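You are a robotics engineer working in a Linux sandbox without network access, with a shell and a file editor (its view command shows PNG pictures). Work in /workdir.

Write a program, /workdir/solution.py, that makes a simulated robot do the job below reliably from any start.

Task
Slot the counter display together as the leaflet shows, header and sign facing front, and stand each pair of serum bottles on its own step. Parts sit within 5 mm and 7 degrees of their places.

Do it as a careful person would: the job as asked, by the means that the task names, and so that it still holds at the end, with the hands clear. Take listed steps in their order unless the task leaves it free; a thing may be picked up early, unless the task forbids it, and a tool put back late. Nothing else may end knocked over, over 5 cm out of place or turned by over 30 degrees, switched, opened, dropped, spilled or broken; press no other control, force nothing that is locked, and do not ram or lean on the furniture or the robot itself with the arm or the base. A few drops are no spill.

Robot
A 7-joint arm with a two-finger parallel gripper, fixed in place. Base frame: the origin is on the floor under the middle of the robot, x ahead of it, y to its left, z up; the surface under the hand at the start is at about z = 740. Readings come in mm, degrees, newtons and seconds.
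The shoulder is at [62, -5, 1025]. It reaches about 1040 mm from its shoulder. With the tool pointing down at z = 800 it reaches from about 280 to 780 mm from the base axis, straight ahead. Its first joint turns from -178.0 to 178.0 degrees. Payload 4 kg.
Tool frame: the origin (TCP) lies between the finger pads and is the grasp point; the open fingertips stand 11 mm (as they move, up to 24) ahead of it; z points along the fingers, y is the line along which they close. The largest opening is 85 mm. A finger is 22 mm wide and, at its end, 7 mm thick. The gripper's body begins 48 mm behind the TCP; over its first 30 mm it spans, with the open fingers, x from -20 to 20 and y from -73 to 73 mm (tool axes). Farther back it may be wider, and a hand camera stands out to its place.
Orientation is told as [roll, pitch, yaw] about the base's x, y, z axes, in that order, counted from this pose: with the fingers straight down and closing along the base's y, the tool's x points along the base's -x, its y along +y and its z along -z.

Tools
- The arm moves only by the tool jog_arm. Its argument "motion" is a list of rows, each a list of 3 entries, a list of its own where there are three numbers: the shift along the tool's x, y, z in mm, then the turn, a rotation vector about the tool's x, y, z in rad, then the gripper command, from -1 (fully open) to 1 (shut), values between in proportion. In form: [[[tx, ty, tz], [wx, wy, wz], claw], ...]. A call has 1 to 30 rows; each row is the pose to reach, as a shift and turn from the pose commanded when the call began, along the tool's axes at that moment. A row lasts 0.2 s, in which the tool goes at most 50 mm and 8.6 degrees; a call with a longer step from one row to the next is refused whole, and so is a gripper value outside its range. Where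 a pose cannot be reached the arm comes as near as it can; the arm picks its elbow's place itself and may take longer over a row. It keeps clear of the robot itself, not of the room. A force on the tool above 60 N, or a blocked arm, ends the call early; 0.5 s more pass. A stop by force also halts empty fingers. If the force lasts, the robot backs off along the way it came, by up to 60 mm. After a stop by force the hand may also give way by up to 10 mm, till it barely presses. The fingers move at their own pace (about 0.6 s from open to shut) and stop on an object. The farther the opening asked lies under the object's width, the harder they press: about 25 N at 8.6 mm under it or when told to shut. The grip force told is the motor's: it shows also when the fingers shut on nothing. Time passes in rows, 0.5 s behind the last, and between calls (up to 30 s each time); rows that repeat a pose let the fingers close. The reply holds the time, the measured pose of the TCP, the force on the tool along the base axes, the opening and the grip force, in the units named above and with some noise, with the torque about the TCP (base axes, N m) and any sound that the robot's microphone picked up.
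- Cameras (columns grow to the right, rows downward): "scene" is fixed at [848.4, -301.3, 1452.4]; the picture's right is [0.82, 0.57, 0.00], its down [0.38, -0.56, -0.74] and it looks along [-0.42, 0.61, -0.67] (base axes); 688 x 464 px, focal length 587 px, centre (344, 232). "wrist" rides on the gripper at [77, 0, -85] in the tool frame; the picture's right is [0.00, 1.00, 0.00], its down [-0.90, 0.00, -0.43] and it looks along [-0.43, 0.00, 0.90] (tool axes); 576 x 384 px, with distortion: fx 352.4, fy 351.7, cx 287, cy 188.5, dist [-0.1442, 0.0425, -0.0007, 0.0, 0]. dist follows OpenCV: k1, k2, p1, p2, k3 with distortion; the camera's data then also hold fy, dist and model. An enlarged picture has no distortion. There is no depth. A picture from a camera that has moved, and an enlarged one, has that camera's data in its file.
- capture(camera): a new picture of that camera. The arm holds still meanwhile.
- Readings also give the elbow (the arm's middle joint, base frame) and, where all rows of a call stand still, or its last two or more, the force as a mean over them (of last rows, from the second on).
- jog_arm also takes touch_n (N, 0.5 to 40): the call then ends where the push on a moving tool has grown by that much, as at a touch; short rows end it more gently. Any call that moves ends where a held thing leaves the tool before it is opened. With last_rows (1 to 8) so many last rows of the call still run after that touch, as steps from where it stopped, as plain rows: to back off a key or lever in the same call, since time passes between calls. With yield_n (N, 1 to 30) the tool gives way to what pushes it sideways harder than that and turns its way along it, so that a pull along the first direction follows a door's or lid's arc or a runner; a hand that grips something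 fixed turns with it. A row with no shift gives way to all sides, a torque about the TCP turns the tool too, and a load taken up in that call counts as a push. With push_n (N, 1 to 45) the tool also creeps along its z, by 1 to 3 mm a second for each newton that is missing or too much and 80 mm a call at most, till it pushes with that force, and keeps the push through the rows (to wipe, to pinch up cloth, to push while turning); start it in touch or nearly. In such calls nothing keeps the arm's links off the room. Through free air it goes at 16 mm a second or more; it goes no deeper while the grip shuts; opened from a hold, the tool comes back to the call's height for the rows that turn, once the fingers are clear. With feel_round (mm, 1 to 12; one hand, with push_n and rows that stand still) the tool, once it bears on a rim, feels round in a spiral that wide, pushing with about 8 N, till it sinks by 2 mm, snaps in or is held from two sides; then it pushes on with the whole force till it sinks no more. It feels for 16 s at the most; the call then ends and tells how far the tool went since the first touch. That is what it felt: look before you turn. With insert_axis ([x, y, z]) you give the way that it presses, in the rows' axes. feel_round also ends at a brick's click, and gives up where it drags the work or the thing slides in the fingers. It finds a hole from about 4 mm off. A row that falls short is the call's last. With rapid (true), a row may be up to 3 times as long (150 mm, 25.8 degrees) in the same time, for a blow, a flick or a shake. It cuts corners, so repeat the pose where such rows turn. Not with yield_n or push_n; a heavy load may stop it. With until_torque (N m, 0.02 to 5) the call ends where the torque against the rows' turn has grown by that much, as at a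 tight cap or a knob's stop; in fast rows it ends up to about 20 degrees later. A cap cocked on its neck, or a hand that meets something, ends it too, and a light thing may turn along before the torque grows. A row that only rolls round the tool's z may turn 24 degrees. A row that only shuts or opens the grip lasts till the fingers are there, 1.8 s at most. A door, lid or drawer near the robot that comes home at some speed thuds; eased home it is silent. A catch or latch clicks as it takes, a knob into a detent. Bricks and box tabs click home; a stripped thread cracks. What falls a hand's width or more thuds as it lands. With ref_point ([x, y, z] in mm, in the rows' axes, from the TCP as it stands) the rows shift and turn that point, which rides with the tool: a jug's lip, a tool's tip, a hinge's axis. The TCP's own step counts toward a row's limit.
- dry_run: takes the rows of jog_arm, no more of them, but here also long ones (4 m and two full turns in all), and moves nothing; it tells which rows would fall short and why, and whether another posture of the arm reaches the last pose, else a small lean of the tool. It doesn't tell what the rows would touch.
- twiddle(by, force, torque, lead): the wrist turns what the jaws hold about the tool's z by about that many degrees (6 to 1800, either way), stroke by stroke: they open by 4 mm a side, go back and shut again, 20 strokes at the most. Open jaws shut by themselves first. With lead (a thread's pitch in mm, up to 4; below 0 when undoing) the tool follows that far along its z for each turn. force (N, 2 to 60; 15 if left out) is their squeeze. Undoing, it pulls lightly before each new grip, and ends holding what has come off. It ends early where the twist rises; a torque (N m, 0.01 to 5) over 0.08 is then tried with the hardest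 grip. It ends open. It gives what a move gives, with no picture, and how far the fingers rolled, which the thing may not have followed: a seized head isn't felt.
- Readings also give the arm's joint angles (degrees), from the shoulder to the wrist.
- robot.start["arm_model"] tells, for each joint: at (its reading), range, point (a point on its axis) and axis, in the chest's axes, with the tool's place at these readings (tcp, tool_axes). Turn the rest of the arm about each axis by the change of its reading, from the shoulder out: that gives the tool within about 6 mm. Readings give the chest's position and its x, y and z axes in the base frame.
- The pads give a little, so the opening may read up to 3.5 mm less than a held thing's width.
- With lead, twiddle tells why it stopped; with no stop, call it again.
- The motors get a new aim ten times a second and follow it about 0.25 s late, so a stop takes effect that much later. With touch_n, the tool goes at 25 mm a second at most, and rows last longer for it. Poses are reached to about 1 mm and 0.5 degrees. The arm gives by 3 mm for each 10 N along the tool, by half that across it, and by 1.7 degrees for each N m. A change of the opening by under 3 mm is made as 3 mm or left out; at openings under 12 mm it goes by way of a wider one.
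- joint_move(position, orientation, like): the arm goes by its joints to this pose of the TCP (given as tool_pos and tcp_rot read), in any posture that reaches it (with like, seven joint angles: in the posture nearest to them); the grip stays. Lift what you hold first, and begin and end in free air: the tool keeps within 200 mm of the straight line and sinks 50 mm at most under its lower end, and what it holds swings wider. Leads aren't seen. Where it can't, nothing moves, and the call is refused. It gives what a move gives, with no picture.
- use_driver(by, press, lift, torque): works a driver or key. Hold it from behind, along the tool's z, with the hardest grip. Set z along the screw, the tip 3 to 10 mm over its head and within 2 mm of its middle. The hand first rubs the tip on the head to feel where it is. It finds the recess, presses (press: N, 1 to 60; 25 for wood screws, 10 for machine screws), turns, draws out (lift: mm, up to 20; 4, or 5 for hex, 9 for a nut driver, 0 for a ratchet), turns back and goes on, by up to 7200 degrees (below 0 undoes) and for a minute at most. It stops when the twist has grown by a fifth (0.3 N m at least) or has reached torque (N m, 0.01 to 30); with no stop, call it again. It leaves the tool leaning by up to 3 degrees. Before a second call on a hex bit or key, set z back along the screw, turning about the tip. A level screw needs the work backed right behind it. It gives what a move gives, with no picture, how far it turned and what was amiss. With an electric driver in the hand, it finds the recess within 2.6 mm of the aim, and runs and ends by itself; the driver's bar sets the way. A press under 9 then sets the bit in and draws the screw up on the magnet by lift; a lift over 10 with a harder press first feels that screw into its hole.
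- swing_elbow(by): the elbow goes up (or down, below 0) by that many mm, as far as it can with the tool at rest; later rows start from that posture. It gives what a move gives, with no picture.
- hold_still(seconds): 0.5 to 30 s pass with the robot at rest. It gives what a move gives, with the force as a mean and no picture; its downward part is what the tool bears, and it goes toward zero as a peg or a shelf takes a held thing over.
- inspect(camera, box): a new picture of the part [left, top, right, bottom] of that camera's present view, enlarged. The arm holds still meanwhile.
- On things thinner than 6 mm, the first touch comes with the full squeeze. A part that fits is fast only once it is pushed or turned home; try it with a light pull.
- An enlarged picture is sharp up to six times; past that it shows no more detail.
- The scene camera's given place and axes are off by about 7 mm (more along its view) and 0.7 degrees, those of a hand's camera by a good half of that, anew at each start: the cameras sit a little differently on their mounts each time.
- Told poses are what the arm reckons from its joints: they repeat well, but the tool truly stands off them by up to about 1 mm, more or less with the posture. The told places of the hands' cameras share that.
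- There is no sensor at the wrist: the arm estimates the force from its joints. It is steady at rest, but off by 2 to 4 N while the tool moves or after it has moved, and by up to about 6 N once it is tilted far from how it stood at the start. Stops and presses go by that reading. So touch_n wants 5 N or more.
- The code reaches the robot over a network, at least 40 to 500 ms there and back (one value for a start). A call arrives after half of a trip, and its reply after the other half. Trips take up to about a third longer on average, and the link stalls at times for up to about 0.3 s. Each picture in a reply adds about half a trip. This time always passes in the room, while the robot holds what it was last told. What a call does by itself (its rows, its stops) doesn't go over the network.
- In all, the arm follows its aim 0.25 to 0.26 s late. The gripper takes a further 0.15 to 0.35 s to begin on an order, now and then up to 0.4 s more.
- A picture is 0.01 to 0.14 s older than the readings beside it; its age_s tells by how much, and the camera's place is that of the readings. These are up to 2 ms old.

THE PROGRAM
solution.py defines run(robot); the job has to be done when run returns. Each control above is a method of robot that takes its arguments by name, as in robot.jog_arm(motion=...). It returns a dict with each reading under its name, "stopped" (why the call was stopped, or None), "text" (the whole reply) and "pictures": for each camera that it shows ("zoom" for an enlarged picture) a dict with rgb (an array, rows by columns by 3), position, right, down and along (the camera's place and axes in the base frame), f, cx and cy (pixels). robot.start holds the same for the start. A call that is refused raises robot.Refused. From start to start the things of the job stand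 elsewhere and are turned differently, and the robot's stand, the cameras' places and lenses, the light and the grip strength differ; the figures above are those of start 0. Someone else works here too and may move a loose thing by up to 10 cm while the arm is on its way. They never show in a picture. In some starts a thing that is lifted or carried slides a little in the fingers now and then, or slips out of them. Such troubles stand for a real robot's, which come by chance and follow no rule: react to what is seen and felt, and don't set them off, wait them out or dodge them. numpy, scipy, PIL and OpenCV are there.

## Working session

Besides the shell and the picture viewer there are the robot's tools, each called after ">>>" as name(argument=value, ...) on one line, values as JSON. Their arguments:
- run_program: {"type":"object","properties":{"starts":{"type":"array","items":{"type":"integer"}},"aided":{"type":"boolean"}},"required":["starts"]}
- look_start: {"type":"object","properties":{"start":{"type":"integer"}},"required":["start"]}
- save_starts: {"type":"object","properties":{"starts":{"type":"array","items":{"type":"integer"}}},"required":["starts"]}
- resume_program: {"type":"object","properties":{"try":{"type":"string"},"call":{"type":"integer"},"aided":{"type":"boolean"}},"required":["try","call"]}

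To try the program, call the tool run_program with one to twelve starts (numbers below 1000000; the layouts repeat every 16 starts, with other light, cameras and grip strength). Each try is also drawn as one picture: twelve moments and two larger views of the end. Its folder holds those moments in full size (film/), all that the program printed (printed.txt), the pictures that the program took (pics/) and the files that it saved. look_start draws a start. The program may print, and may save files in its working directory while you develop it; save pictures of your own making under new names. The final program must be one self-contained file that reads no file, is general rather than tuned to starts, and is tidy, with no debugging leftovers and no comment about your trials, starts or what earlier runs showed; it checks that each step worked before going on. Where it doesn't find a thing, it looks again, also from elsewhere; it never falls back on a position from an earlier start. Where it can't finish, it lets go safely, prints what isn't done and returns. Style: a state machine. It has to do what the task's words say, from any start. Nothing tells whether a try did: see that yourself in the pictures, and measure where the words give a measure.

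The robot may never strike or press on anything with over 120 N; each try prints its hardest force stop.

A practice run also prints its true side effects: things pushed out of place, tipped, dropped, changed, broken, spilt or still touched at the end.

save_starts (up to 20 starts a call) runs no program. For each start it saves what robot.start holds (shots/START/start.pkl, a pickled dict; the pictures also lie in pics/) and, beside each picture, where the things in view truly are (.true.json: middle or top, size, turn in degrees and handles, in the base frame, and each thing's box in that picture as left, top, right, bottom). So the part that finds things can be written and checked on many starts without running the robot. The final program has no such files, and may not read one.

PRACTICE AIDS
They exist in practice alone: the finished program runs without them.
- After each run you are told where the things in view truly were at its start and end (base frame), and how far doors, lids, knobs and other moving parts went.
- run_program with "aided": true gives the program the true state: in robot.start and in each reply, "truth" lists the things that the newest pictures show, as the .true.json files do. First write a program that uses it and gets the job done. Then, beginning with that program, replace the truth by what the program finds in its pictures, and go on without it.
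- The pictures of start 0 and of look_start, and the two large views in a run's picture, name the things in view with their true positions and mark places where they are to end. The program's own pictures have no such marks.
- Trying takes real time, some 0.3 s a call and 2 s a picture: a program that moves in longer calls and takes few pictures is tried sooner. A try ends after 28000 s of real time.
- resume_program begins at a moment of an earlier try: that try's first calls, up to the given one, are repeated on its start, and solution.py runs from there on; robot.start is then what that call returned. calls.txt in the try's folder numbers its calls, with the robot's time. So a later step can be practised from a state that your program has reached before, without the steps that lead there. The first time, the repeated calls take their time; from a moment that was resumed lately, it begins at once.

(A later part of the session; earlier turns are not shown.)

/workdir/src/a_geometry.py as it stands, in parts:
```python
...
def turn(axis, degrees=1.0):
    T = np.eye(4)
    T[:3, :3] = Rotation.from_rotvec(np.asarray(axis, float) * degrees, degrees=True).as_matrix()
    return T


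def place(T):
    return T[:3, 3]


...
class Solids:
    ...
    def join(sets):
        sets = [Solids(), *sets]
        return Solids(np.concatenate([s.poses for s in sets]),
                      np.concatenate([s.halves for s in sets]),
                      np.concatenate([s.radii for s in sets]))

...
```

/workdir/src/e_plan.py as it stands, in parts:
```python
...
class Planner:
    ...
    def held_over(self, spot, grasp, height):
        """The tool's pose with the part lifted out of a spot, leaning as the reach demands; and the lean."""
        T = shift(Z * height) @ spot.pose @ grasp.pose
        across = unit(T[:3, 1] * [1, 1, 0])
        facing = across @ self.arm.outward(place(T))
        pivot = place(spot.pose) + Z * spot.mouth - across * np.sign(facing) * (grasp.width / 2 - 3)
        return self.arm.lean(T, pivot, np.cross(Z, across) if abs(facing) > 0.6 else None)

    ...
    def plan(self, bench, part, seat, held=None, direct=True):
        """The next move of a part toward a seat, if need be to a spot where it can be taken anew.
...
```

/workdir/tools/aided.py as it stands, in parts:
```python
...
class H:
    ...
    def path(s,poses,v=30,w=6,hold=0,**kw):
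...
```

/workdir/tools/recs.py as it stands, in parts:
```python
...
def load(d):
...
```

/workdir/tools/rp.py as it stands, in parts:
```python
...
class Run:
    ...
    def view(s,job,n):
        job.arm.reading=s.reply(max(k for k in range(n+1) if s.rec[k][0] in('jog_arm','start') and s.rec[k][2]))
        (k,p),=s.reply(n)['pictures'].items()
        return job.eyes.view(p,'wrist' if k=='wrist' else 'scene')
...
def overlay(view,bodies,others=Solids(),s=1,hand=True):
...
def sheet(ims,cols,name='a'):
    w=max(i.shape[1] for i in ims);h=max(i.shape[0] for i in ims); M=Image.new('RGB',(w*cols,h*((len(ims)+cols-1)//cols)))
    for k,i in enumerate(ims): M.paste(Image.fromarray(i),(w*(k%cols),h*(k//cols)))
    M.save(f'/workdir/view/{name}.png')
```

View /workdir/runs/048_start720/film.png

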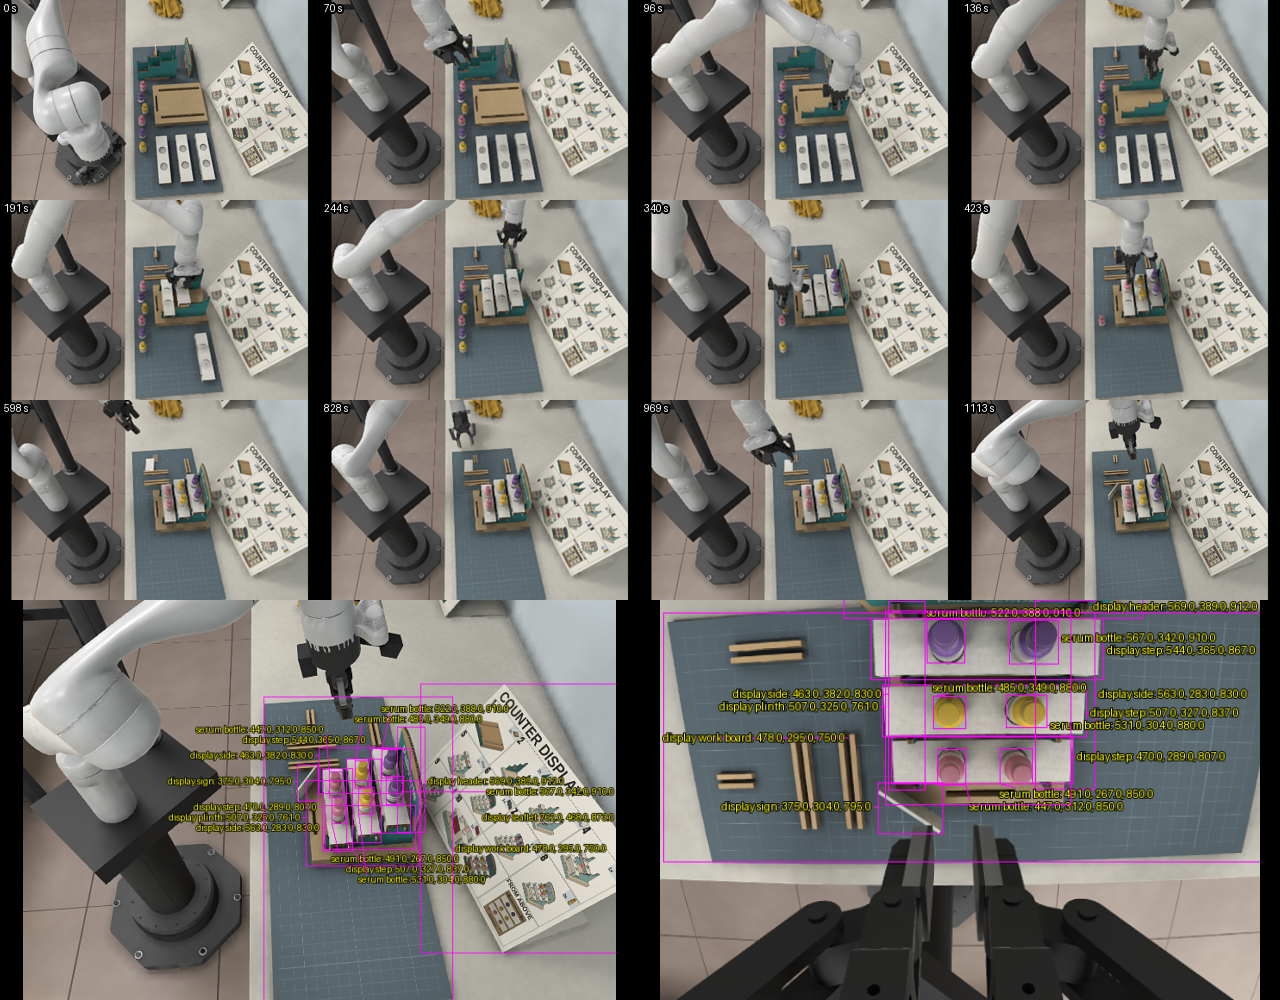

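```bash
cd /workdir && ls runs/048_start720 | head; f=$(ls runs/048_start720/*.txt | grep -v -e calls -e printed); sed -n '/^333 /,$p' $f | sed 's/; the commanded pose is//' | cut -c1-175
```

```text
calls.pkl
calls.txt
film
film.png
log.txt
pics
printed.txt
snaps.pkl
solution.py
333 468s carry>EXC 
334 471s recover>search 
336 487s search>choose missing [] sign(-272.4 -102.3 7.0)t76 err(1.2 1.2 -0.9) tilt 0/0 cpu12
345 487s choose>approach sign cost 13.5 to '' lean 0.0 0.0 tilt 16 60 w80s at(-219.9 -85.3 21.0)t0
345 510s approach>grasp  fit 341/0.98 err(1.3 1.3 -1.5) tilt 77/103
   ! 361 stopped in row 3: the held thing left the tool  [] F [-1.8, -3.7, 2.4] w 0.0
349 528s grasp>search w 85.2 look 182/0.98/1.00
363 541s search>choose missing [] sign(-271.6 -109.8 6.4)t78 err(0.0 1.0 -0.5) tilt 0/0 cpu15
372 541s choose>approach sign cost 13.7 to '' lean 0.0 0.0 tilt 18 60 w80s at(-160.2 -85.5 21.0)t0
372 565s approach>grasp  fit 327/0.63 err(-18.1 2.8 1.0) tilt 73/101
376 583s grasp>EXC w 84.9 look 194/0.65/0.80
390 588s recover>search 
393 601s search>choose missing [] sign(-270.2 -112.3 8.3)t74 err(-0.0 1.0 -0.6) tilt 0/0
402 601s choose>approach sign cost 12.5 to '' lean 0.0 0.0 tilt 44 30 w80s at(-160.2 -85.5 21.0)t0
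402 617s approach>EXC  fit 776/0.54 err(-25.2 4.4 1.9) tilt 74/100
404 624s recover>search 
408 636s search>choose missing [] sign(-269.9 -112.4 8.5)t75 err(-0.1 0.9 -0.4) tilt 0/0
417 636s choose>approach sign cost 13.1 to '' lean 0.0 0.0 tilt 45 30 w80s at(-160.2 -85.5 21.0)t0
417 651s approach>EXC  fit 490/0.61 err(-24.9 4.3 2.1) tilt 75/100
419 658s recover>search 
423 670s search>choose missing [] sign(-269.3 -112.3 8.5)t76 err(-0.3 1.0 -0.5) tilt 0/0
432 670s choose>approach sign cost 15.6 to '' lean 0.0 0.0 tilt 46 30 w80s at(-160.2 -85.5 21.0)t0
432 686s approach>EXC  fit 481/0.60 err(-24.4 4.4 2.1) tilt 76/100
434 693s recover>search 
438 704s search>choose missing [] sign(-269.0 -112.4 8.6)t76 err(-0.2 0.9 -0.6) tilt 0/0
447 704s choose>approach sign cost 18.7 to '' lean 0.0 0.0 tilt 16 60 w80s at(-160.2 -85.5 21.0)t0
447 718s approach>grasp  fit 307/0.61 err(-22.6 4.3 2.1) tilt 75/100
451 738s grasp>EXC w 84.9 look 188/0.63/0.77
465 741s recover>search 
467 754s search>choose missing [] sign(-268.7 -120.5 8.1)t74 err(0.3 1.6 -0.7) tilt 0/0
476 754s choose>approach sign cost 17.4 to '' lean 0.0 0.0 tilt 46 45 w42s at(-314.9 -80.8 40.0)t90 cpu41
476 796s approach>choose  fit 246/0.76 err(4.8 1.5 -0.3) tilt 89/90
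480 796s choose>approach sign cost 16.6 to '' lean 0.0 0.0 tilt 43 45 w42s at(-314.9 -80.8 40.0)t90 cpu42
480 830s approach>grasp  fit 251/0.76 err(4.2 1.6 -1.2) tilt 90/90
484 846s grasp>search w 56.4 look 76/1.00/1.00
498 861s search>choose missing [] sign(-241.5 -121.4 0.8)t90 err(0.3 1.7 -0.5) tilt 0/0
507 861s choose>approach sign cost 17.6 to '' lean 0.0 0.0 tilt 45 45 w42s at(-314.9 -80.8 40.0)t90 cpu42
507 904s approach>grasp  fit 247/0.76 err(4.6 1.8 -0.9) tilt 90/90
511 921s grasp>search w 56.4 look 75/0.98/0.95
525 937s search>choose missing [] sign(-241.3 -121.4 1.0)t90 err(0.5 1.7 -0.4) tilt 0/0
534 937s choose>approach sign cost 17.6 to '' lean 0.0 0.0 tilt 45 45 w42s at(-314.9 -80.8 40.0)t90 cpu45
534 973s approach>grasp  fit 119/0.52 err(-0.0 1.8 -1.4) tilt 90/90
538 986s grasp>lift w 42.0 look 105/0.47/0.50
553 997s aim>carry slip(-18.3 0.6 18.1 -0.3 -1.4 -0.1) fit 240/0.96 err(0.7 1.3 -0.5) tilt 90/90 | base fit 0/0.00 err(0.5 1.7 -0.4) tilt 0/0
556 999s aim>carry slip(-1.4 0.4 2.2 0.8 -0.2 0.0) fit 301/0.97 err(0.2 1.9 -3.2) tilt 89/90 | base fit 79/1.00 err(-1.0 0.3 -0.5) tilt 0/0
559 1001s aim>insert slip(0.5 0.1 -0.5 0.0 0.1 -0.0) fit 301/0.99 err(0.4 1.9 -2.1) tilt 90/90 | base fit 134/0.97 err(-0.5 0.4 -0.4) tilt 0/0
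561 1006s insert>release stops [] left -1.9 F(1.0 1.2 6.3) probes 7
568 1011s verify>choose misfit(1.4 5.7 1.0) 9.0 fit 249/0.98 err(0.3 1.0 -1.8) tilt 90/90
570 1011s choose>approach sign cost 11.3 to '' lean 0.0 0.0 tilt 60 30 w4 at(-160.2 -85.5 21.0)t0
570 1024s approach>grasp  fit 312/0.98 err(0.7 0.6 -1.7) tilt 91/90
574 1033s grasp>lift w 3.9 look 128/0.97/0.94
584 1040s aim>insert slip(4.7 0.7 -2.1 0.5 -0.6 -0.1) fit 270/0.97 err(0.3 2.7 -0.5) tilt 1/179 | base fit 546/0.87 err(-0.2 2.1 -0.3) tilt 0/0
586 1046s insert>release stops [] left -0.3 F(-1.7 -1.1 2.0) probes 7
593 1051s verify>choose misfit(0.2 -0.1 -0.4) 0.4 fit 271/0.96 err(0.4 1.9 -0.8) tilt 0/180
595 1051s choose>approach sign cost 5.7 to 'sign' lean 0.0 0.0 tilt 0 0 w4
595 1057s approach>grasp  fit 291/0.97 err(0.4 1.1 -0.9) tilt 0/180
600 1063s grasp>lift w 3.9 look 161/0.99/0.91
606 1069s carry>EXC 
   REFUSED it found no way there; nothing moved
607 1074s recover>EXC 
   REFUSED it found no way there; nothing moved
612 1079s recover>EXC 
   REFUSED it found no way there; nothing moved
617 1083s recover>EXC 
   REFUSED it found no way there; nothing moved
622 1087s recover>EXC 
   REFUSED it found no way there; nothing moved
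627 1092s recover>EXC 
   REFUSED it found no way there; nothing moved
632 1096s recover>EXC 
```

```bash
cd /workdir && cat src/c_arm.py
```

```text
from b_vision import *


# ------------------------------------------------------------------ the arm

DOWN = np.diag([-1.0, 1.0, -1.0, 1.0])      # the tool's axes at a reading of [0, 0, 0]
ROW_SHIFT, ROW_TURN = 40.0, 7.5             # the longest rows in free air


class Arm:
    """Moves the tool through poses and keeps the latest readings."""

    def __init__(self, robot):
        self.robot, self.reading = robot, robot.start
        self.claw = -1.0
        model = robot.start["arm_model"]
        joints = np.array(model["point"], float)
        self.shoulder = np.r_[joints[0, :2], joints[1, 2]] + robot.start["chest position"]
        self.upper, self.fore = norm(joints[3] - joints[1]), norm(joints[5] - joints[3])
        self.hand_length = norm(model["tcp"] - joints[5])
        self.span = self.upper + self.fore - 7
        self.ranges = np.array(model["range"], float)

    @property
    def pose(self):
        T = shift(self.reading["tool_pos"])
        T[:3, :3] = Rotation.from_euler("xyz", self.reading["tcp_rot"], degrees=True).as_matrix()
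        return T @ DOWN

    @property
    def width(self):
        return float(self.reading["width"])

    @property
    def solids(self):
        """The hand, the forearm and the upper arm as they stand."""
        elbow = np.array(self.reading["elbow"], float)
        links = [hand_solids(self.width).at(self.pose)]
        for end in (self.shoulder, self.wrist(self.pose)):
            axis = np.cross(Z, end - elbow)
            link = shift((elbow + end) / 2) @ turn(unit(axis), angle(Z, end - elbow))
            links.append(Solids(link, (55, 55, norm(end - elbow) / 2 + 40), 55))
        return Solids.join(links)

    @property
    def strained(self):
        """Whether a joint stands at an end of its range."""
        return np.abs(self.ranges.T - self.reading["joint angles"]).min() < 3

    def wrist(self, T):
        return place(T) - T[:3, 2] * self.hand_length

    def stretch(self, T):
        return norm(self.wrist(T) - self.shoulder)

    def outward(self, point):
        return unit((point - self.shoulder) * [1, 1, 0])

    def forearm(self, wrist):
        """The way from the elbow to the wrist, with the elbow up."""
        distance = np.clip(norm(wrist - self.shoulder), 0.3 * self.span, self.span)
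        cosine = (distance ** 2 + self.fore ** 2 - self.upper ** 2) / (2 * distance * self.fore)
        ray = unit(wrist - self.shoulder)
        return ray * cosine + unit(ray * ray[2] - Z) * np.sqrt(1 - cosine ** 2)

    def forearm_axes(self, wrist):
        """The forearm's way, and the ways across it to its right and to its upper side."""
        forearm, right = self.forearm(wrist), np.cross(self.outward(wrist), Z)
        return forearm, right, np.cross(right, forearm)

    def unrolled(self, point, fingers):
        """The tool's pose at a point with its fingers along a way, when the wrist is bent but not wound."""
        forearm, _, over = self.forearm_axes(point - fingers * self.hand_length)
        x = over - (forearm + fingers) * (fingers @ over) / (1 + forearm @ fingers)
        T = shift(point)
        T[:3, :3] = np.array([x, np.cross(fingers, x), fingers]).T
        return T

    def roll(self, T):
        """How far the hand is wound, from -180 to 180; it can't pass from one end to the other."""
        return heading(T[:3, 0] @ self.unrolled(place(T), T[:3, 2])[:3, :3])

    def at_ease(self, T):
        """Whether the elbow and the wrist keep well within their ranges at a pose."""
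        forearm, right, over = self.forearm_axes(self.wrist(T))
        fingers, roll = T[:3, 2], self.roll(T)
        bend, sideways = angle(forearm, fingers), heading([-fingers @ over, -fingers @ right])
        if bend > 20 and abs(sideways) < 100:
            free = bend < 113 and abs(roll) < 170 and abs(roll - sideways) < 158
        else:
            free = bend < 45 and abs(roll) < 100
        return free and 0.38 * self.span < self.stretch(T) <= self.span + 1

    def lean(self, T, pivot=None, axis=None, slack=0.0):
        """Leans a pose about an axis till it is within reach; returns it and the angle."""
        if self.stretch(T) <= self.span - slack:
            return T, 0.0
        pivot = place(T) if pivot is None else pivot
        toward = np.cross(self.outward(place(T)), Z)
        axis = toward if axis is None else axis * (1 if axis @ toward > 0 else -1)
        angles = np.arange(0, 70, 0.25)
        turns = Rotation.from_rotvec(angles[:, None] * axis, degrees=True)
        within = norm(turns.apply(self.wrist(T) - pivot) + pivot - self.shoulder, axis=1) <= self.span - slack
        if not within.any():
            return T, np.inf
        return turned_about(pivot, axis, angles[within.argmax()]) @ T, angles[within.argmax()]

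    def sweep(self, start, end, corners, midway):
        """Poses by way of three corners that turn from start to end without winding the wrist up.

        midway is the share of the turn that is done at the middle corner.
        """
        knots = np.array([place(start), *corners, place(end)])
        shares = np.array([0, 0, midway, 1, 1])
        rolls = self.roll(start), self.roll(end)
        turning = max(abs(rolls[1] - rolls[0]) / 7, angle(start[:3, 2], end[:3, 2]) / 5)
        counts = np.maximum(norm(np.diff(knots, axis=0), axis=1) / 15, np.diff(shares) * turning)
        marks = np.r_[0, np.cumsum(counts + 1e-6)]
        poses = []
        for mark in np.linspace(0, marks[-1], int(marks[-1]) + 2)[1:-1]:
            share = np.interp(mark, marks, shares)
            point = np.array([np.interp(mark, marks, knot) for knot in knots.T])
            fingers = unit(start[:3, 2] * (1 - share) + end[:3, 2] * share - Z * 1e-3)
            T = self.unrolled(point, fingers) @ turn(Z, np.interp(share, (0, 1), rolls))
            poses.append(self.lean(T, slack=min(mark, marks[-1] - mark, 6))[0])
        return poses + [end]

    def follow(self, poses, speed=1.0, rest=0, **options):
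        """Moves through the poses, each at a share of the full speed; False if the arm was stopped."""
        poses = [self.pose, *poses]
        changes = np.array([offset(a, b) for a, b in zip(poses, poses[1:])])
        spans = np.maximum(norm(changes[:, :3], axis=1) / ROW_SHIFT, norm(changes[:, 3:], axis=1) / ROW_TURN)
        clock = np.r_[0, np.cumsum(spans / speed + 1e-6)]
        rows = []
        for moment in np.linspace(0, clock[-1], int(clock[-1]) + 2)[1:]:
            k = min(np.searchsorted(clock, moment), len(changes)) - 1
            rows.append(poses[k] @ twist(changes[k] * (moment - clock[k]) / (clock[k + 1] - clock[k])))
        rows += rows[-1:] * rest
        for first in range(0, len(rows), 30):
            steps = [offset(self.pose, T) for T in rows[first:first + 30]]
            motion = [[s[:3].tolist(), np.radians(s[3:]).tolist(), self.claw] for s in steps]
            self.reading = self.robot.jog_arm(motion=motion, **options)
            miss = offset(self.pose, rows[first:first + 30][-1])
            if self.reading["stopped"] or norm(miss[:3]) > 9 or norm(miss[3:]) > 4:
                return False
        return True

    def unwind(self, T):
        """Goes through free air to a pose, in the elbow-up posture that the plans count on."""
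        like = [heading(self.outward(self.wrist(T))), 20, 0, 85, 0, 75, -self.roll(T)]
        angles = Rotation.from_matrix((T @ DOWN)[:3, :3]).as_euler("xyz", degrees=True)
        self.reading = self.robot.joint_move(position=place(T).tolist(), orientation=angles.tolist(),
                                             like=[float(joint) for joint in like])

    def raise_elbow(self):
        wrist = self.wrist(self.pose)
        if self.reading["elbow"][2] < (wrist - self.forearm(wrist) * self.fore)[2] - 30:
            self.reading = self.robot.swing_elbow(by=200)

    def settle(self, T):
        """Takes up what a move fell short of its end."""
        for _ in range(3):
            miss = offset(self.pose, T)
            if norm(miss[:3]) < 0.25 and norm(miss[3:]) < 0.15 or not self.follow([T], 0.3):
                break

    def grip(self, opening):
        self.claw = float(np.clip(1 - opening / 42.5, -1, 1))
        self.follow([self.pose], rest=3)


class Eyes:
    """Takes pictures with both cameras."""

    def __init__(self, arm):
        self.arm = arm
        self.cameras = {"scene": Camera(), "wrist": Camera(on_hand=True)}
        self.first = {name: self.view(arm.reading["pictures"][name], name) for name in self.cameras}
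        for view in self.first.values():
            view.camera.balance(view.brightest(), BRIGHTEST_RGB)
        self.mount = inv(arm.pose) @ self.first["wrist"].told

    def view(self, picture, camera):
        return View(picture, self.cameras[camera], self.arm.solids)

    def look(self, camera):
        return self.view(self.arm.robot.capture(camera=camera)["pictures"][camera], camera)

    def zoom(self, points):
        """An enlarged picture from the scene camera round these points."""
        whole = self.first["scene"]
        size = np.array([whole.width, whole.height])
        at = whole.project(points)
        half = size / 2 * np.clip(((np.ptp(at, axis=0) + 16) / size).max(), 1 / 6, 0.9)
        middle = np.clip((at.min(0) + at.max(0)) / 2, half, size - half)
        box = [int(round(edge)) for edge in (*(middle - half), *(middle + half))]
        return self.view(self.arm.robot.inspect(camera="scene", box=box)["pictures"]["zoom"], "scene")

    def facing(self, point, attitude, distance):
        """The tool's pose, turned like attitude, from which its camera looks at a point."""
        T = attitude.copy()
        sight = (T @ self.mount @ turn(X, 8))[:3, 2]
        T[:3, 3] = point - sight * distance - T[:3, :3] @ place(self.mount)
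        return T
```

```bash
cd /workdir && cat > /tmp/u.py <<'E'
from rp import *
r=Run('048_start720')
R=turn(Z,45)[:3,:3]
last=None
for n in list(range(346,364))+list(range(373,394))+list(range(403,409))+list(range(596,613)):
    k,a,c=r.rec[n]
    if c is None: print(n,k,'refused',{q:np.round(v) for q,v in a.items()}); continue
    tr={t['name']:t for t in c.get('truth') or []}
    s=' '.join(f"{q.split()[-1]}{np.round(R@np.array(tr[q]['centre']))}" for q in('display sign','display work board') if q in tr) if c['pictures'] else ''
    if k=='jog_arm' and n+1<len(r.rec) and 349<n<358 and n not in(350,356): continue
    print(n,k[:4],np.round(R@c['tool_pos']),np.round(c['joint angles']).astype(int),'F',np.round(R@c['ft_force']),'w',c['width'],s,str(c['stopped'] or '')[:40])
print(r.start['arm_model']['range'])
E
PYTHONPATH=tools:$PYTHONPATH python /tmp/u.py | sed 's/  */ /g; s/\. / /g; s/\.]/]/g'
```

```text
346 jog_ [ 111 441 1067] [ 27 0 -5 106 -5 54 -74] F [-1 0 3] w 84.9 
347 jog_ [-175 511 821] [ 57 54 -22 69 13 75 -33] F [-0 -2 -2] w 84.9 Traceback (most recent call last):
  File "/tmp/u.py", line 11, in <module>
    print(n,k[:4],np.round(R@c['tool_pos']),np.round(c['joint angles']).astype(int),'F',np.round(R@c['ft_force']),'w',c['width'],s,str(c['stopped'] or '')[:40])
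                             ~^^^^^^^^^^^^
KeyError: 'tool_pos'
```

```bash
cd /workdir && cat > /tmp/u.py <<'E'
from rp import *
r=Run('048_start720')
R=turn(Z,45)[:3,:3]
for n in list(range(346,364))+list(range(373,394))+list(range(403,409))+list(range(596,613)):
    k,a,c=r.rec[n]
    if c is None: print(n,k,'refused',{q:np.round(v) for q,v in a.items()}); continue
    tr={t['name']:t for t in c.get('truth') or []}
    s=' '.join(f"{q.split()[-1]}{np.round(R@np.array(tr[q]['centre']))}" for q in('display sign','display work board') if q in tr) if c['pictures'] else ''
    if 'tool_pos' not in c: print(n,k[:4],s,os.path.basename(r.files[n][0])); continue
    print(n,k[:4],np.round(R@c['tool_pos']),np.round(c['joint angles']).astype(int),'F',np.round(R@c['ft_force']),'w',round(c['width']),str(c['stopped'] or '')[:30])
print(r.start['arm_model']['range'])
E
PYTHONPATH=tools:$PYTHONPATH python /tmp/u.py | sed 's/  */ /g; s/\. / /g; s/\.]/]/g'
```

```text
346 jog_ [ 111 441 1067] [ 27 0 -5 106 -5 54 -74] F [-1 0 3] w 85 
347 jog_ [-175 511 821] [ 57 54 -22 69 13 75 -33] F [-0 -2 -2] w 85 
348 capt sign[-173 485 755] board[100 548 750] 387_wrist.png
349 insp sign[-173 485 755] board[100 548 750] 388_zoom.png
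350 jog_ [-171 509 813] [ 55 55 -23 71 12 73 -31] F [-0 -1 1] w 85 
351 jog_ [-172 498 778] [ 55 57 -23 74 13 68 -32] F [ 2 -3 -1] w 85 
352 jog_ [-171 497 777] [ 55 56 -23 75 13 67 -32] F [ 1 -2 -1] w 85 
353 jog_ [-171 498 778] [ 55 57 -23 74 13 67 -32] F [ 1 -2 -2] w 85 
354 jog_ [-171 498 778] [ 55 56 -23 74 13 67 -32] F [ 1 -2 -1] w 85 
355 capt sign[-173 485 755] board[100 548 750] 394_wrist.png
356 jog_ [-171 497 773] [ 55 57 -22 75 13 67 -32] F [-0 -4 -0] w 85 stopped in row 7: the force on
357 jog_ [-171 498 779] [ 55 56 -23 74 12 68 -31] F [ 1 -2 -1] w 85 
358 jog_ [-171 498 775] [ 55 57 -23 74 12 67 -31] F [ 0 -3 -2] w 85 
359 jog_ [-171 498 776] [ 55 57 -22 74 12 68 -32] F [ 1 -3 -3] w 85 
360 jog_ [-171 497 775] [ 55 56 -22 75 13 67 -32] F [-1 -3 -1] w 85 
361 jog_ [-174 501 785] [ 56 56 -22 74 13 67 -32] F [ 1 -4 2] w 0 stopped in row 3: the held thi
362 jog_ [-173 500 783] [ 55 56 -22 74 13 68 -32] F [ 0 -2 -2] w 85 
363 jog_ [-173 513 831] [ 55 53 -23 70 12 74 -31] F [-2 -3 -3] w 85 
373 jog_ [ 111 441 1066] [ -8 2 -40 105 -4 55 -75] F [1 0 2] w 85 
374 jog_ [-170 507 820] [ 43 62 -50 70 32 79 -49] F [ 0 -1 -2] w 85 
375 capt sign[-151 476 755] board[129 547 750] 416_wrist.png
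376 insp sign[-151 476 755] board[129 547 750] 417_zoom.png
377 jog_ [-165 498 816] [ 41 59 -51 78 35 72 -52] F [ 0 -2 -2] w 85 
378 jog_ [-168 489 780] [ 41 61 -49 81 36 67 -53] F [-1 -2 -0] w 85 
379 jog_ [-168 489 782] [ 41 61 -49 82 36 66 -54] F [-0 -2 -1] w 85 
380 jog_ [-167 489 780] [ 41 61 -49 81 36 67 -53] F [-0 -1 -2] w 85 
381 jog_ [-168 489 780] [ 41 61 -49 81 36 67 -53] F [ 0 -2 -2] w 85 
382 capt sign[-151 476 755] board[129 547 750] 423_wrist.png
383 jog_ [-168 489 768] [ 42 62 -48 82 37 65 -54] F [-1 -2 3] w 85 
384 jog_ [-167 489 773] [ 42 62 -48 81 36 66 -53] F [-1 -2 -3] w 85 
385 jog_ [-167 489 770] [ 42 62 -48 82 37 66 -54] F [ 1 -1 -2] w 85 
386 jog_ [-168 489 770] [ 42 62 -48 82 37 65 -53] F [ 1 -3 -2] w 85 
387 jog_ [-168 489 770] [ 42 62 -48 81 36 66 -53] F [ 1 -2 -1] w 85 
388 jog_ [-173 491 782] [ 42 61 -49 80 37 68 -54] F [-7 -3 23] w 41 
389 jog_ [-175 492 785] [ 43 61 -49 80 37 68 -55] F [ 1 -1 -1] w 85 
390 jog_ [-166 501 819] [ 41 59 -50 78 34 72 -52] F [ 1 -1 -1] w 85 
391 jog_ [-166 501 819] [ 41 59 -50 78 34 72 -52] F [ 0 -2 -1] w 85 
392 jog_ [-166 501 849] [ 41 56 -51 76 32 75 -51] F [ 0 -2 -1] w 85 
393 swin [-166 501 848] [ 59 46 -12 77 2 69 -28] F [ 0 -1 -1] w 85 
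403 jog_ [ 110 441 1066] [ 12 0 -20 106 -5 54 -74] F [-1 0 2] w 85 
404 jog_ [ -84 503 1067] [ 48 46 -21 42 2 118 -48] F [-0 -2 -1] w 85 
405 jog_ [ -84 503 1067] [ 48 46 -21 42 2 118 -48] F [-0 -2 -1] w 85 
406 jog_ [ -84 502 1069] [ 47 45 -21 42 1 118 -48] F [-2 -2 -0] w 85 
407 jog_ [ -84 503 1073] [ 47 45 -22 42 2 118 -49] F [-1 -2 -2] w 85 
408 join [ 100 554 1168] [43 21 9 59 -5 91 10] F [-0 0 0] w 85 
596 swin [-61 555 835] [ 50 64 -12 46 -176 -99 167] F [ 0 -2 -1] w 15 
597 jog_ [-61 555 835] [ 50 64 -12 46 -175 -99 167] F [-0 -2 -1] w 15 
598 jog_ [-60 504 851] [ 38 39 -32 97 -154 -52 145] F [-0 -1 0] w 15 
599 capt sign[-60 501 769] board[129 547 750] 650_wrist.png
600 insp sign[-60 501 769] board[129 547 750] 651_zoom.png
601 jog_ [-60 502 841] [ 36 40 -34 98 -152 -51 144] F [ 0 -2 0] w 15 
602 jog_ [-60 502 804] [ 37 44 -32 99 -149 -46 141] F [0 0 0] w 15 
603 capt sign[-60 501 769] board[129 547 750] 654_wrist.png
604 jog_ [-60 503 800] [ 37 44 -32 100 -148 -45 140] F [ 1 -2 0] w 15 
605 jog_ [-60 503 800] [ 37 44 -32 100 -148 -45 140] F [ 1 -2 0] w 4 
606 jog_ [-59 502 817] [ 37 43 -32 99 -151 -47 142] F [ 1 1 -2] w 4 
607 jog_ [ 61 494 913] [ 8 84 -118 96 -99 -118 175] F [ 1 -2 1] w 4 
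608 jog_ [ 61 494 914] [ 8 84 -118 96 -99 -118 175] F [ 1 -1 1] w 4 
609 jog_ [ 59 492 943] [ 8 80 -119 94 -103 -118 175] F [-1 -1 1] w 4 
610 swin [ 59 492 943] [ 8 80 -119 94 -103 -118 175] F [-1 -1 1] w 4 
611 jog_ [ 59 492 943] [ 8 80 -119 94 -103 -118 175] F [-1 -1 1] w 4 
612 joint_move refused {'position': array([ 463., 321., 1168]), 'orientation': array([ 0., 10., -135]), 'like': array([38., 20., 0., 85., 0., 75., 6])}
[[-175.0, 175.0], [-126.0, 126.0], [-175.0, 175.0], [2.0, 145.0], [-175.0, 175.0], [-117.0, 117.0], [-175.0, 175.0]]
```

```bash
cd /workdir && cat > /tmp/u.py <<'E'
from rp import *
r=Run('048_start720')
R=turn(Z,45)[:3,:3]
for n in list(range(483,499))+list(range(517,525))+list(range(541,553)):
    k,a,c=r.rec[n]
    tr={t['name']:t for t in c.get('truth') or []}
    s=' '.join(f"{q.split()[-1]}{np.round(R@np.array(tr[q]['centre']),1)}" for q in('display sign',) if q in tr) if c['pictures'] else ''
    if 'tool_pos' not in c: print(n,k[:4],s,os.path.basename(r.files[n][0])); continue
    print(n,np.round(R@c['tool_pos'],1),'F',np.round(R@c['ft_force']),'w',round(c['width']),str(c['stopped'] or '')[:30])
ims=[]
for call,n in((349,355),(484,483),(484,490),(538,544)):
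    job=r.job(call,'grasp')
    n=max(k for k in range(n+1) if r.rec[k][0]=='capture')
    v=r.view(job,n); ims.append(overlay(v,[job.plan.part]+job.bench.racks,hand=False))
    T=job.planner.held_over(job.plan.source,job.plan.grasp,0)[0]; print(call,n,R@place(T),R@T[:3,1],R@T[:3,2],R@place(job.plan.part.pose),job.bench.level)
sheet(ims,2)
E
PYTHONPATH=tools:$PYTHONPATH python /tmp/u.py | sed 's/  */ /g; s/\. / /g; s/\.]/]/g'
```

```text
483 capt sign[-141.4 465.3 750 ] 531_wrist.png
484 insp sign[-141.4 465.3 750 ] 532_zoom.png
485 [-200.1 471.5 805 ] F [ 1 -1 -2] w 56 
486 [-173.7 469.2 777.9] F [ 0 -2 -1] w 56 
487 [-174.7 469.6 779.3] F [ 0 -2 -0] w 56 
488 [-173.9 469 777.9] F [ 1 -2 -2] w 56 
489 [-173.9 469 779.3] F [ 1 -1 -0] w 56 
490 capt sign[-141.4 465.3 750 ] 538_wrist.png
491 [-174.2 470.1 778 ] F [-0 -2 1] w 56 stopped in row 6: the force on
492 [-174.4 468.7 782.6] F [-1 -1 -1] w 56 
493 [-173 468.7 780.5] F [-0 -3 -1] w 56 
494 [-174.1 469.8 780.8] F [-0 -3 -0] w 56 
495 [-174.1 469.8 780.8] F [ 0 -3 -0] w 56 
496 [-174.9 469.2 780.6] F [-0 -3 0] w 0 
497 [-174.9 469.1 780.6] F [-0 -3 0] w 56 
498 [-208.2 471.9 817.9] F [ 2 -3 -2] w 56 
517 capt sign[-141.4 465.3 750 ] 566_wrist.png
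518 [-174.2 469.6 777.9] F [-1 -3 -0] w 56 stopped in row 5: the force on
519 [-173.3 469.3 782.4] F [-0 -2 0] w 56 
520 [-174 469.3 780.1] F [ 1 -1 0] w 56 
521 [-173.7 469.9 780.9] F [-1 -1 -0] w 56 
522 [-173.6 469 780.6] F [-1 -2 0] w 56 
523 [-173.8 469.4 780.2] F [ 1 -1 -0] w 0 
524 [-173.8 469.4 780.2] F [ 1 -1 -0] w 56 
541 [-147.4 467.5 776.9] F [-2 1 0] w 56 
542 [-147.3 467.8 776.9] F [-1 0 1] w 56 
543 [-146.6 466.2 776.2] F [ 0 -0 0] w 56 
544 capt sign[-141.4 465.3 750 ] 594_wrist.png
545 [-147.1 467.7 769.7] F [-1 2 2] w 56 stopped in row 7: the force on
546 [-147.2 467.3 775 ] F [-0 1 -1] w 56 
547 [-147.1 467.3 771.6] F [-1 1 0] w 56 
548 [-147.1 467.1 772.9] F [-2 1 -0] w 56 
549 [-147.4 467.5 771.8] F [-1 1 0] w 56 
550 [-146.6 467.9 772.9] F [0 3 3] w 42 
551 [-147.9 466.8 777.2] F [-2 2 0] w 42 
552 [-208.9 483.5 817.8] F [1 1 2] w 42 
349 355 [-171.24 497.87 772.55] [ 1 0 -0] [ 0 -0.29 -0.96] [-171.23 486.39 753.55] 747.6175212623298
484 483 [-174.08 469.33 773.68] [0.07 1 0 ] [ 0.67 -0.04 -0.74] [-137.26 466.85 748.81] 747.6175212623298
484 490 [-174.08 469.33 773.68] [0.07 1 0 ] [ 0.67 -0.04 -0.74] [-137.26 466.85 748.81] 747.6175212623298
538 544 [-147.21 467.35 771.59] [-0.07 -1 -0 ] [-0.71 0.05 -0.7 ] [-141.43 467.07 748.65] 747.6175212623298
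```

View /workdir/view/a.png

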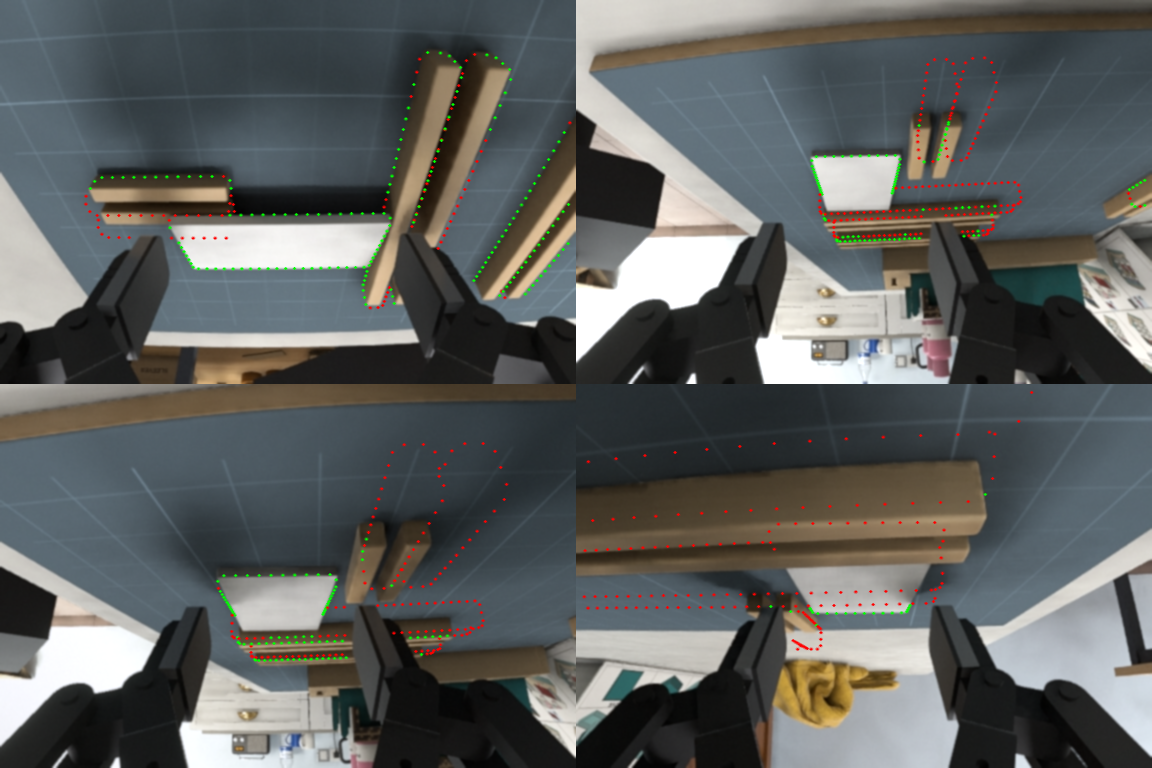

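```bash
cd /workdir && cat > solution.py <<'E'
import numpy as np
def run(robot):
    def jm(tag,**k):
        try:
            r=robot.joint_move(**k); print(tag,'ok',np.round(r['tool_pos']),np.round(r['joint angles']),r['stopped'],r['clock']); return True
        except robot.Refused as e:
            print(tag,'refused',e); return False
    print(robot.start['tool_pos'],robot.start['tcp_rot'],robot.start['joint angles'])
    like=[38.,20.,0.,85.,0.,75.,6.]
    P,O=[463.,321.,1168.],[0.,10.,-135.]
    if jm('like',position=P,orientation=O,like=like): return
    jm('free',position=P,orientation=O)
    if jm('like2',position=P,orientation=O,like=like): return
    for z in (1250.,1350.):
        for pitch in (40.,60.,80.):
            if jm(f'via {z} {pitch}',position=[520.,400.,z],orientation=[0.,pitch,-142.],like=[38.,10.,0.,85.,0.,30.,0.]):
                jm('like3',position=P,orientation=O,like=like); return
E
```

```text
(no output)
```

>>> resume_program(try="048_start720", call=611, aided=true)

```text
start 720: the program ran to its end; ended at 1078 s after 9 calls; force stops 0; side effects: cd sign is still touched; picture: runs/049_start720/film.png
truly, at the start (base frame, mm): display side middle [313.0, 397.0, 824.0], turned -45.0 degrees; display side middle [270.0, 440.0, 824.0], turned -45.0 degrees; display step middle [712.0, 217.0, 763.0], turned -45.0 degrees; serum bottle middle [429.0, 168.0, 782.0], turned -20.0 degrees; serum bottle middle [313.0, 301.0, 782.0], turned -23.0 degrees; display step middle [655.0, 161.0, 763.0], turned -45.0 degrees; serum bottle middle [511.0, 86.0, 782.0], turned 30.0 degrees; serum bottle middle [400.0, 219.0, 782.0], turned -45.0 degrees; display step middle [599.0, 104.0, 763.0], turned -45.0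 degrees; serum bottle middle [346.0, 250.0, 782.0], turned -70.0 degrees; serum bottle middle [470.0, 127.0, 782.0], turned 5.0 degrees; display header middle [362.0, 574.0, 800.0], turned -45.0 degrees; display sign middle [206.0, 511.0, 769.0], turned -45.0 degrees
truly, at the end (base frame, mm): display side middle [563.0, 283.0, 830.0], turned -45.0 degrees; display side middle [463.0, 382.0, 830.0], turned -45.0 degrees; display step middle [544.0, 365.0, 867.0], turned -45.0 degrees; serum bottle middle [491.0, 267.0, 850.0], turned -21.0 degrees; serum bottle middle [447.0, 312.0, 850.0], turned -25.0 degrees; display step middle [507.0, 327.0, 837.0], turned -45.0 degrees; serum bottle middle [531.0, 304.0, 880.0], turned 56.0 degrees; serum bottle middle [485.0, 349.0, 880.0], turned -31.0 degrees; display step middle [470.0, 289.0, 807.0], turned -45.0 degrees; serum bottle middle [522.0, 388.0, 910.0], turned -72.0 degrees; serum bottle middle [567.0, 342.0, 910.0], turned 27.0 degrees; display header middle [569.0, 389.0, 912.0], turned -45.0 degrees; display sign middle [465.0, 324.0, 1137.0], turned 45.0 degrees; display plinth middle [507.0, 325.0, 761.0], turned -45.0 degrees; display work board middle [478.0, 295.0, 750.0], turned -44.0 degrees
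[390.0, 306.4, 942.8] [0.5, -0.1, -77.5] [8.1, 80.2, -118.7, 93.7, -102.6, -117.6, 175.2]
like refused it found no way there; nothing moved
free ok [ 462.  321. 1168.] [   7.   33.  -68.   57. -146.  -97.  165.] None 1077.4
like2 refused it found no way there; nothing moved
via 1250.0 40.0 refused it found no way there; nothing moved
via 1250.0 60.0 refused it found no way there; nothing moved
via 1250.0 80.0 refused it found no way there; nothing moved
via 1350.0 40.0 refused it found no way there; nothing moved
via 1350.0 60.0 refused it found no way there; nothing moved
via 1350.0 80.0 refused it found no way there; nothing moved
```

```bash
cd /workdir && sed -n '1,75p' src/a_geometry.py | grep -v '^$' | head -70; python - <<'E'
import pickle,numpy as np
rec=pickle.load(open('/workdir/runs/048_start720/calls.pkl','rb'))
s=rec[0][2]; m=s['arm_model']; print({k:(np.round(v,2).tolist() if k in('at','tcp','tool_axes') else '') for k,v in m.items()}, s['tool_pos'], s['tcp_rot'], s['chest position'])
for n in range(553,597):
    c=rec[n][2]
    if c and 'joint angles' in c and n%2: print(n,np.round(c['joint angles']).astype(int),end=' ')
E
sed -n '80,130p' tools/devhook.py
```

```text
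"""Slots a card counter display together and stands six serum bottles on its steps.
Every part is found by fitting its model to the camera pictures. A state machine
takes the parts in the leaflet's order: find, pick, carry, insert, check.
Lengths are in mm, angles in degrees, poses are 4 x 4 matrices in the base frame.
"""
from collections import Counter
from copy import copy
from dataclasses import dataclass, replace
from enum import Enum, auto
from functools import cached_property, lru_cache
from itertools import product
import cv2
import numpy as np
from scipy.ndimage import gaussian_filter
from scipy.spatial import KDTree
from scipy.spatial.transform import Rotation
# ------------------------------------------------------------------ poses
X, Y, Z = np.eye(3)
inv = np.linalg.inv
norm = np.linalg.norm
def unit(v):
    return v / np.maximum(norm(v, axis=-1, keepdims=True), 1e-9)
def shift(*p):
    T = np.eye(4)
    T[:3, 3] = np.ravel(p)
    return T
def turn(axis, degrees=1.0):
    T = np.eye(4)
    T[:3, :3] = Rotation.from_rotvec(np.asarray(axis, float) * degrees, degrees=True).as_matrix()
    return T
def place(T):
    return T[:3, 3]
def rotvec(T):
    return Rotation.from_matrix(T[:3, :3]).as_rotvec(degrees=True)
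def apply(T, points):
    return np.asarray(points, float) @ T[:3, :3].T + T[:3, 3]
def turned_about(point, axis, degrees=1.0):
    return shift(point) @ turn(axis, degrees) @ shift(-np.asarray(point))
def twist(x):
    """The pose that shifts by x[:3] and turns by the rotation vector x[3:]."""
    return shift(x[:3]) @ turn(x[3:])
def offset(A, B):
    """The shift and turn that lead from pose A to pose B, along A's axes."""
    D = inv(A) @ B
    return np.r_[place(D), rotvec(D)]
def between(A, B, share):
    return A @ twist(offset(A, B) * share)
def heading(v):
    return np.degrees(np.arctan2(v[1], v[0]))
{'at': [15.88, 28.97, 40.24, 82.5, -18.86, 75.33, -154.45], 'range': '', 'point': '', 'axis': '', 'slides': '', 'tcp': [538.3, -75.3, -24.7], 'tool_axes': [[-1.0, 0.0, -0.0], [0.0, 1.0, -0.0], [0.0, -0.0, -1.0]]} [538.5, -75.3, 1000.1] [0.0, 0.0, 0.0] [0.1, 0.1, 1024.8]
553 [ 87  41  -8 127 -62 -42  20] 559 [ 86  37  -8 131 -61 -43  19] 563 [ 86  40  -9 132 -57 -46  15] 565 [ 85  40  -9 132 -56 -46  14] 567 [ 85  44 -10 132 -53 -48  10] 571 [ 90  37 -10 136 -61 -48  13] 575 [  99   78    4   35 -143 -113   34] 577 [  98   76    3   45 -142 -106   30] 579 [  98   75    3   46 -142 -106   29] 581 [  97   75    3   46 -142 -105   29] 583 [  97   74    3   47 -142 -106   30] 587 [  38   69  -46   55 -150  -96  151] 589 [  38   69  -45   55 -150  -96  150] 591 [  38   70  -46   56 -149  -95  150] 593 [  40   70  -46   46 -149 -103  153]     for s in State:
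        if s is not State.STOP: wrap_(s.name.lower())
DROP=None
def forced_drop(job,log):
    """DROP = (salt, {word: chance}): lets go part way along the route, once a seat."""
    if not DROP or job.counts['forced '+job.seat.name]: return
    job.counts['forced '+job.seat.name]+=1
    rng=np.random.default_rng([DROP[0],SEATS.index(job.seat),int(abs(job.robot.start['tool_pos'][0])*10)])
    if rng.random()>max([p for w,p in DROP[1].items() if w in job.seat.name],default=0): return
    t=job.plan.target; pts=np.r_[hand_points(round(job.arm.width)),apply(inv(job.held.pose),job.plan.part.shape.points)]
    poses,rooms=job.planner.route(job.planner.held_over(t,job.held,t.depth+HOVER)[0],pts,job.bench.obstacles())
    share=rng.random()**1.3; n=max(1,int(share*len(poses))); job.move(poses[:n],np.clip(rooms[:n]/35,.3,.8))
    log(f'   DROP {job.seat.name} share {share:.2f} at',np.round(apply(inv(job.bench.frame),place(job.arm.pose@inv(job.held.pose)))))
    job.arm.grip(job.held.width+6); job.held=None; raise Interrupted
def blank(start):
    for k,p in start['pictures'].items(): p['rgb']=np.full((464,688,3) if k=='scene' else (384,576,3),128,np.uint8)
    return start
RESUME=None
UNTIL=None
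def run(robot):
    out=open('log.txt','w')
    def log(*a): print(*a,file=out,flush=True)
    start=None
    if RESUME: start,n0,name,blob,_=min(_pk.loads(_zl.decompress(_b64.b64decode(RESUME))),key=lambda c:norm(np.array(c[4])-robot.start['tool_pos'])); blank(start)
    spy=_Spy(robot,log,start)
    try:
        job=Job(spy)
        if RESUME:
            restore(job,blob); spy.rec+=[('skip',{},None)]*n0; job.state=State[name.upper()]
        instrument(job,spy,log); job.run()
    except Exception: log(_tb.format_exc()); print('crash')
    finally: _pk.dump(spy.rec,open('calls.pkl','wb')); _pk.dump(spy.snaps,open('snaps.pkl','wb'))
```

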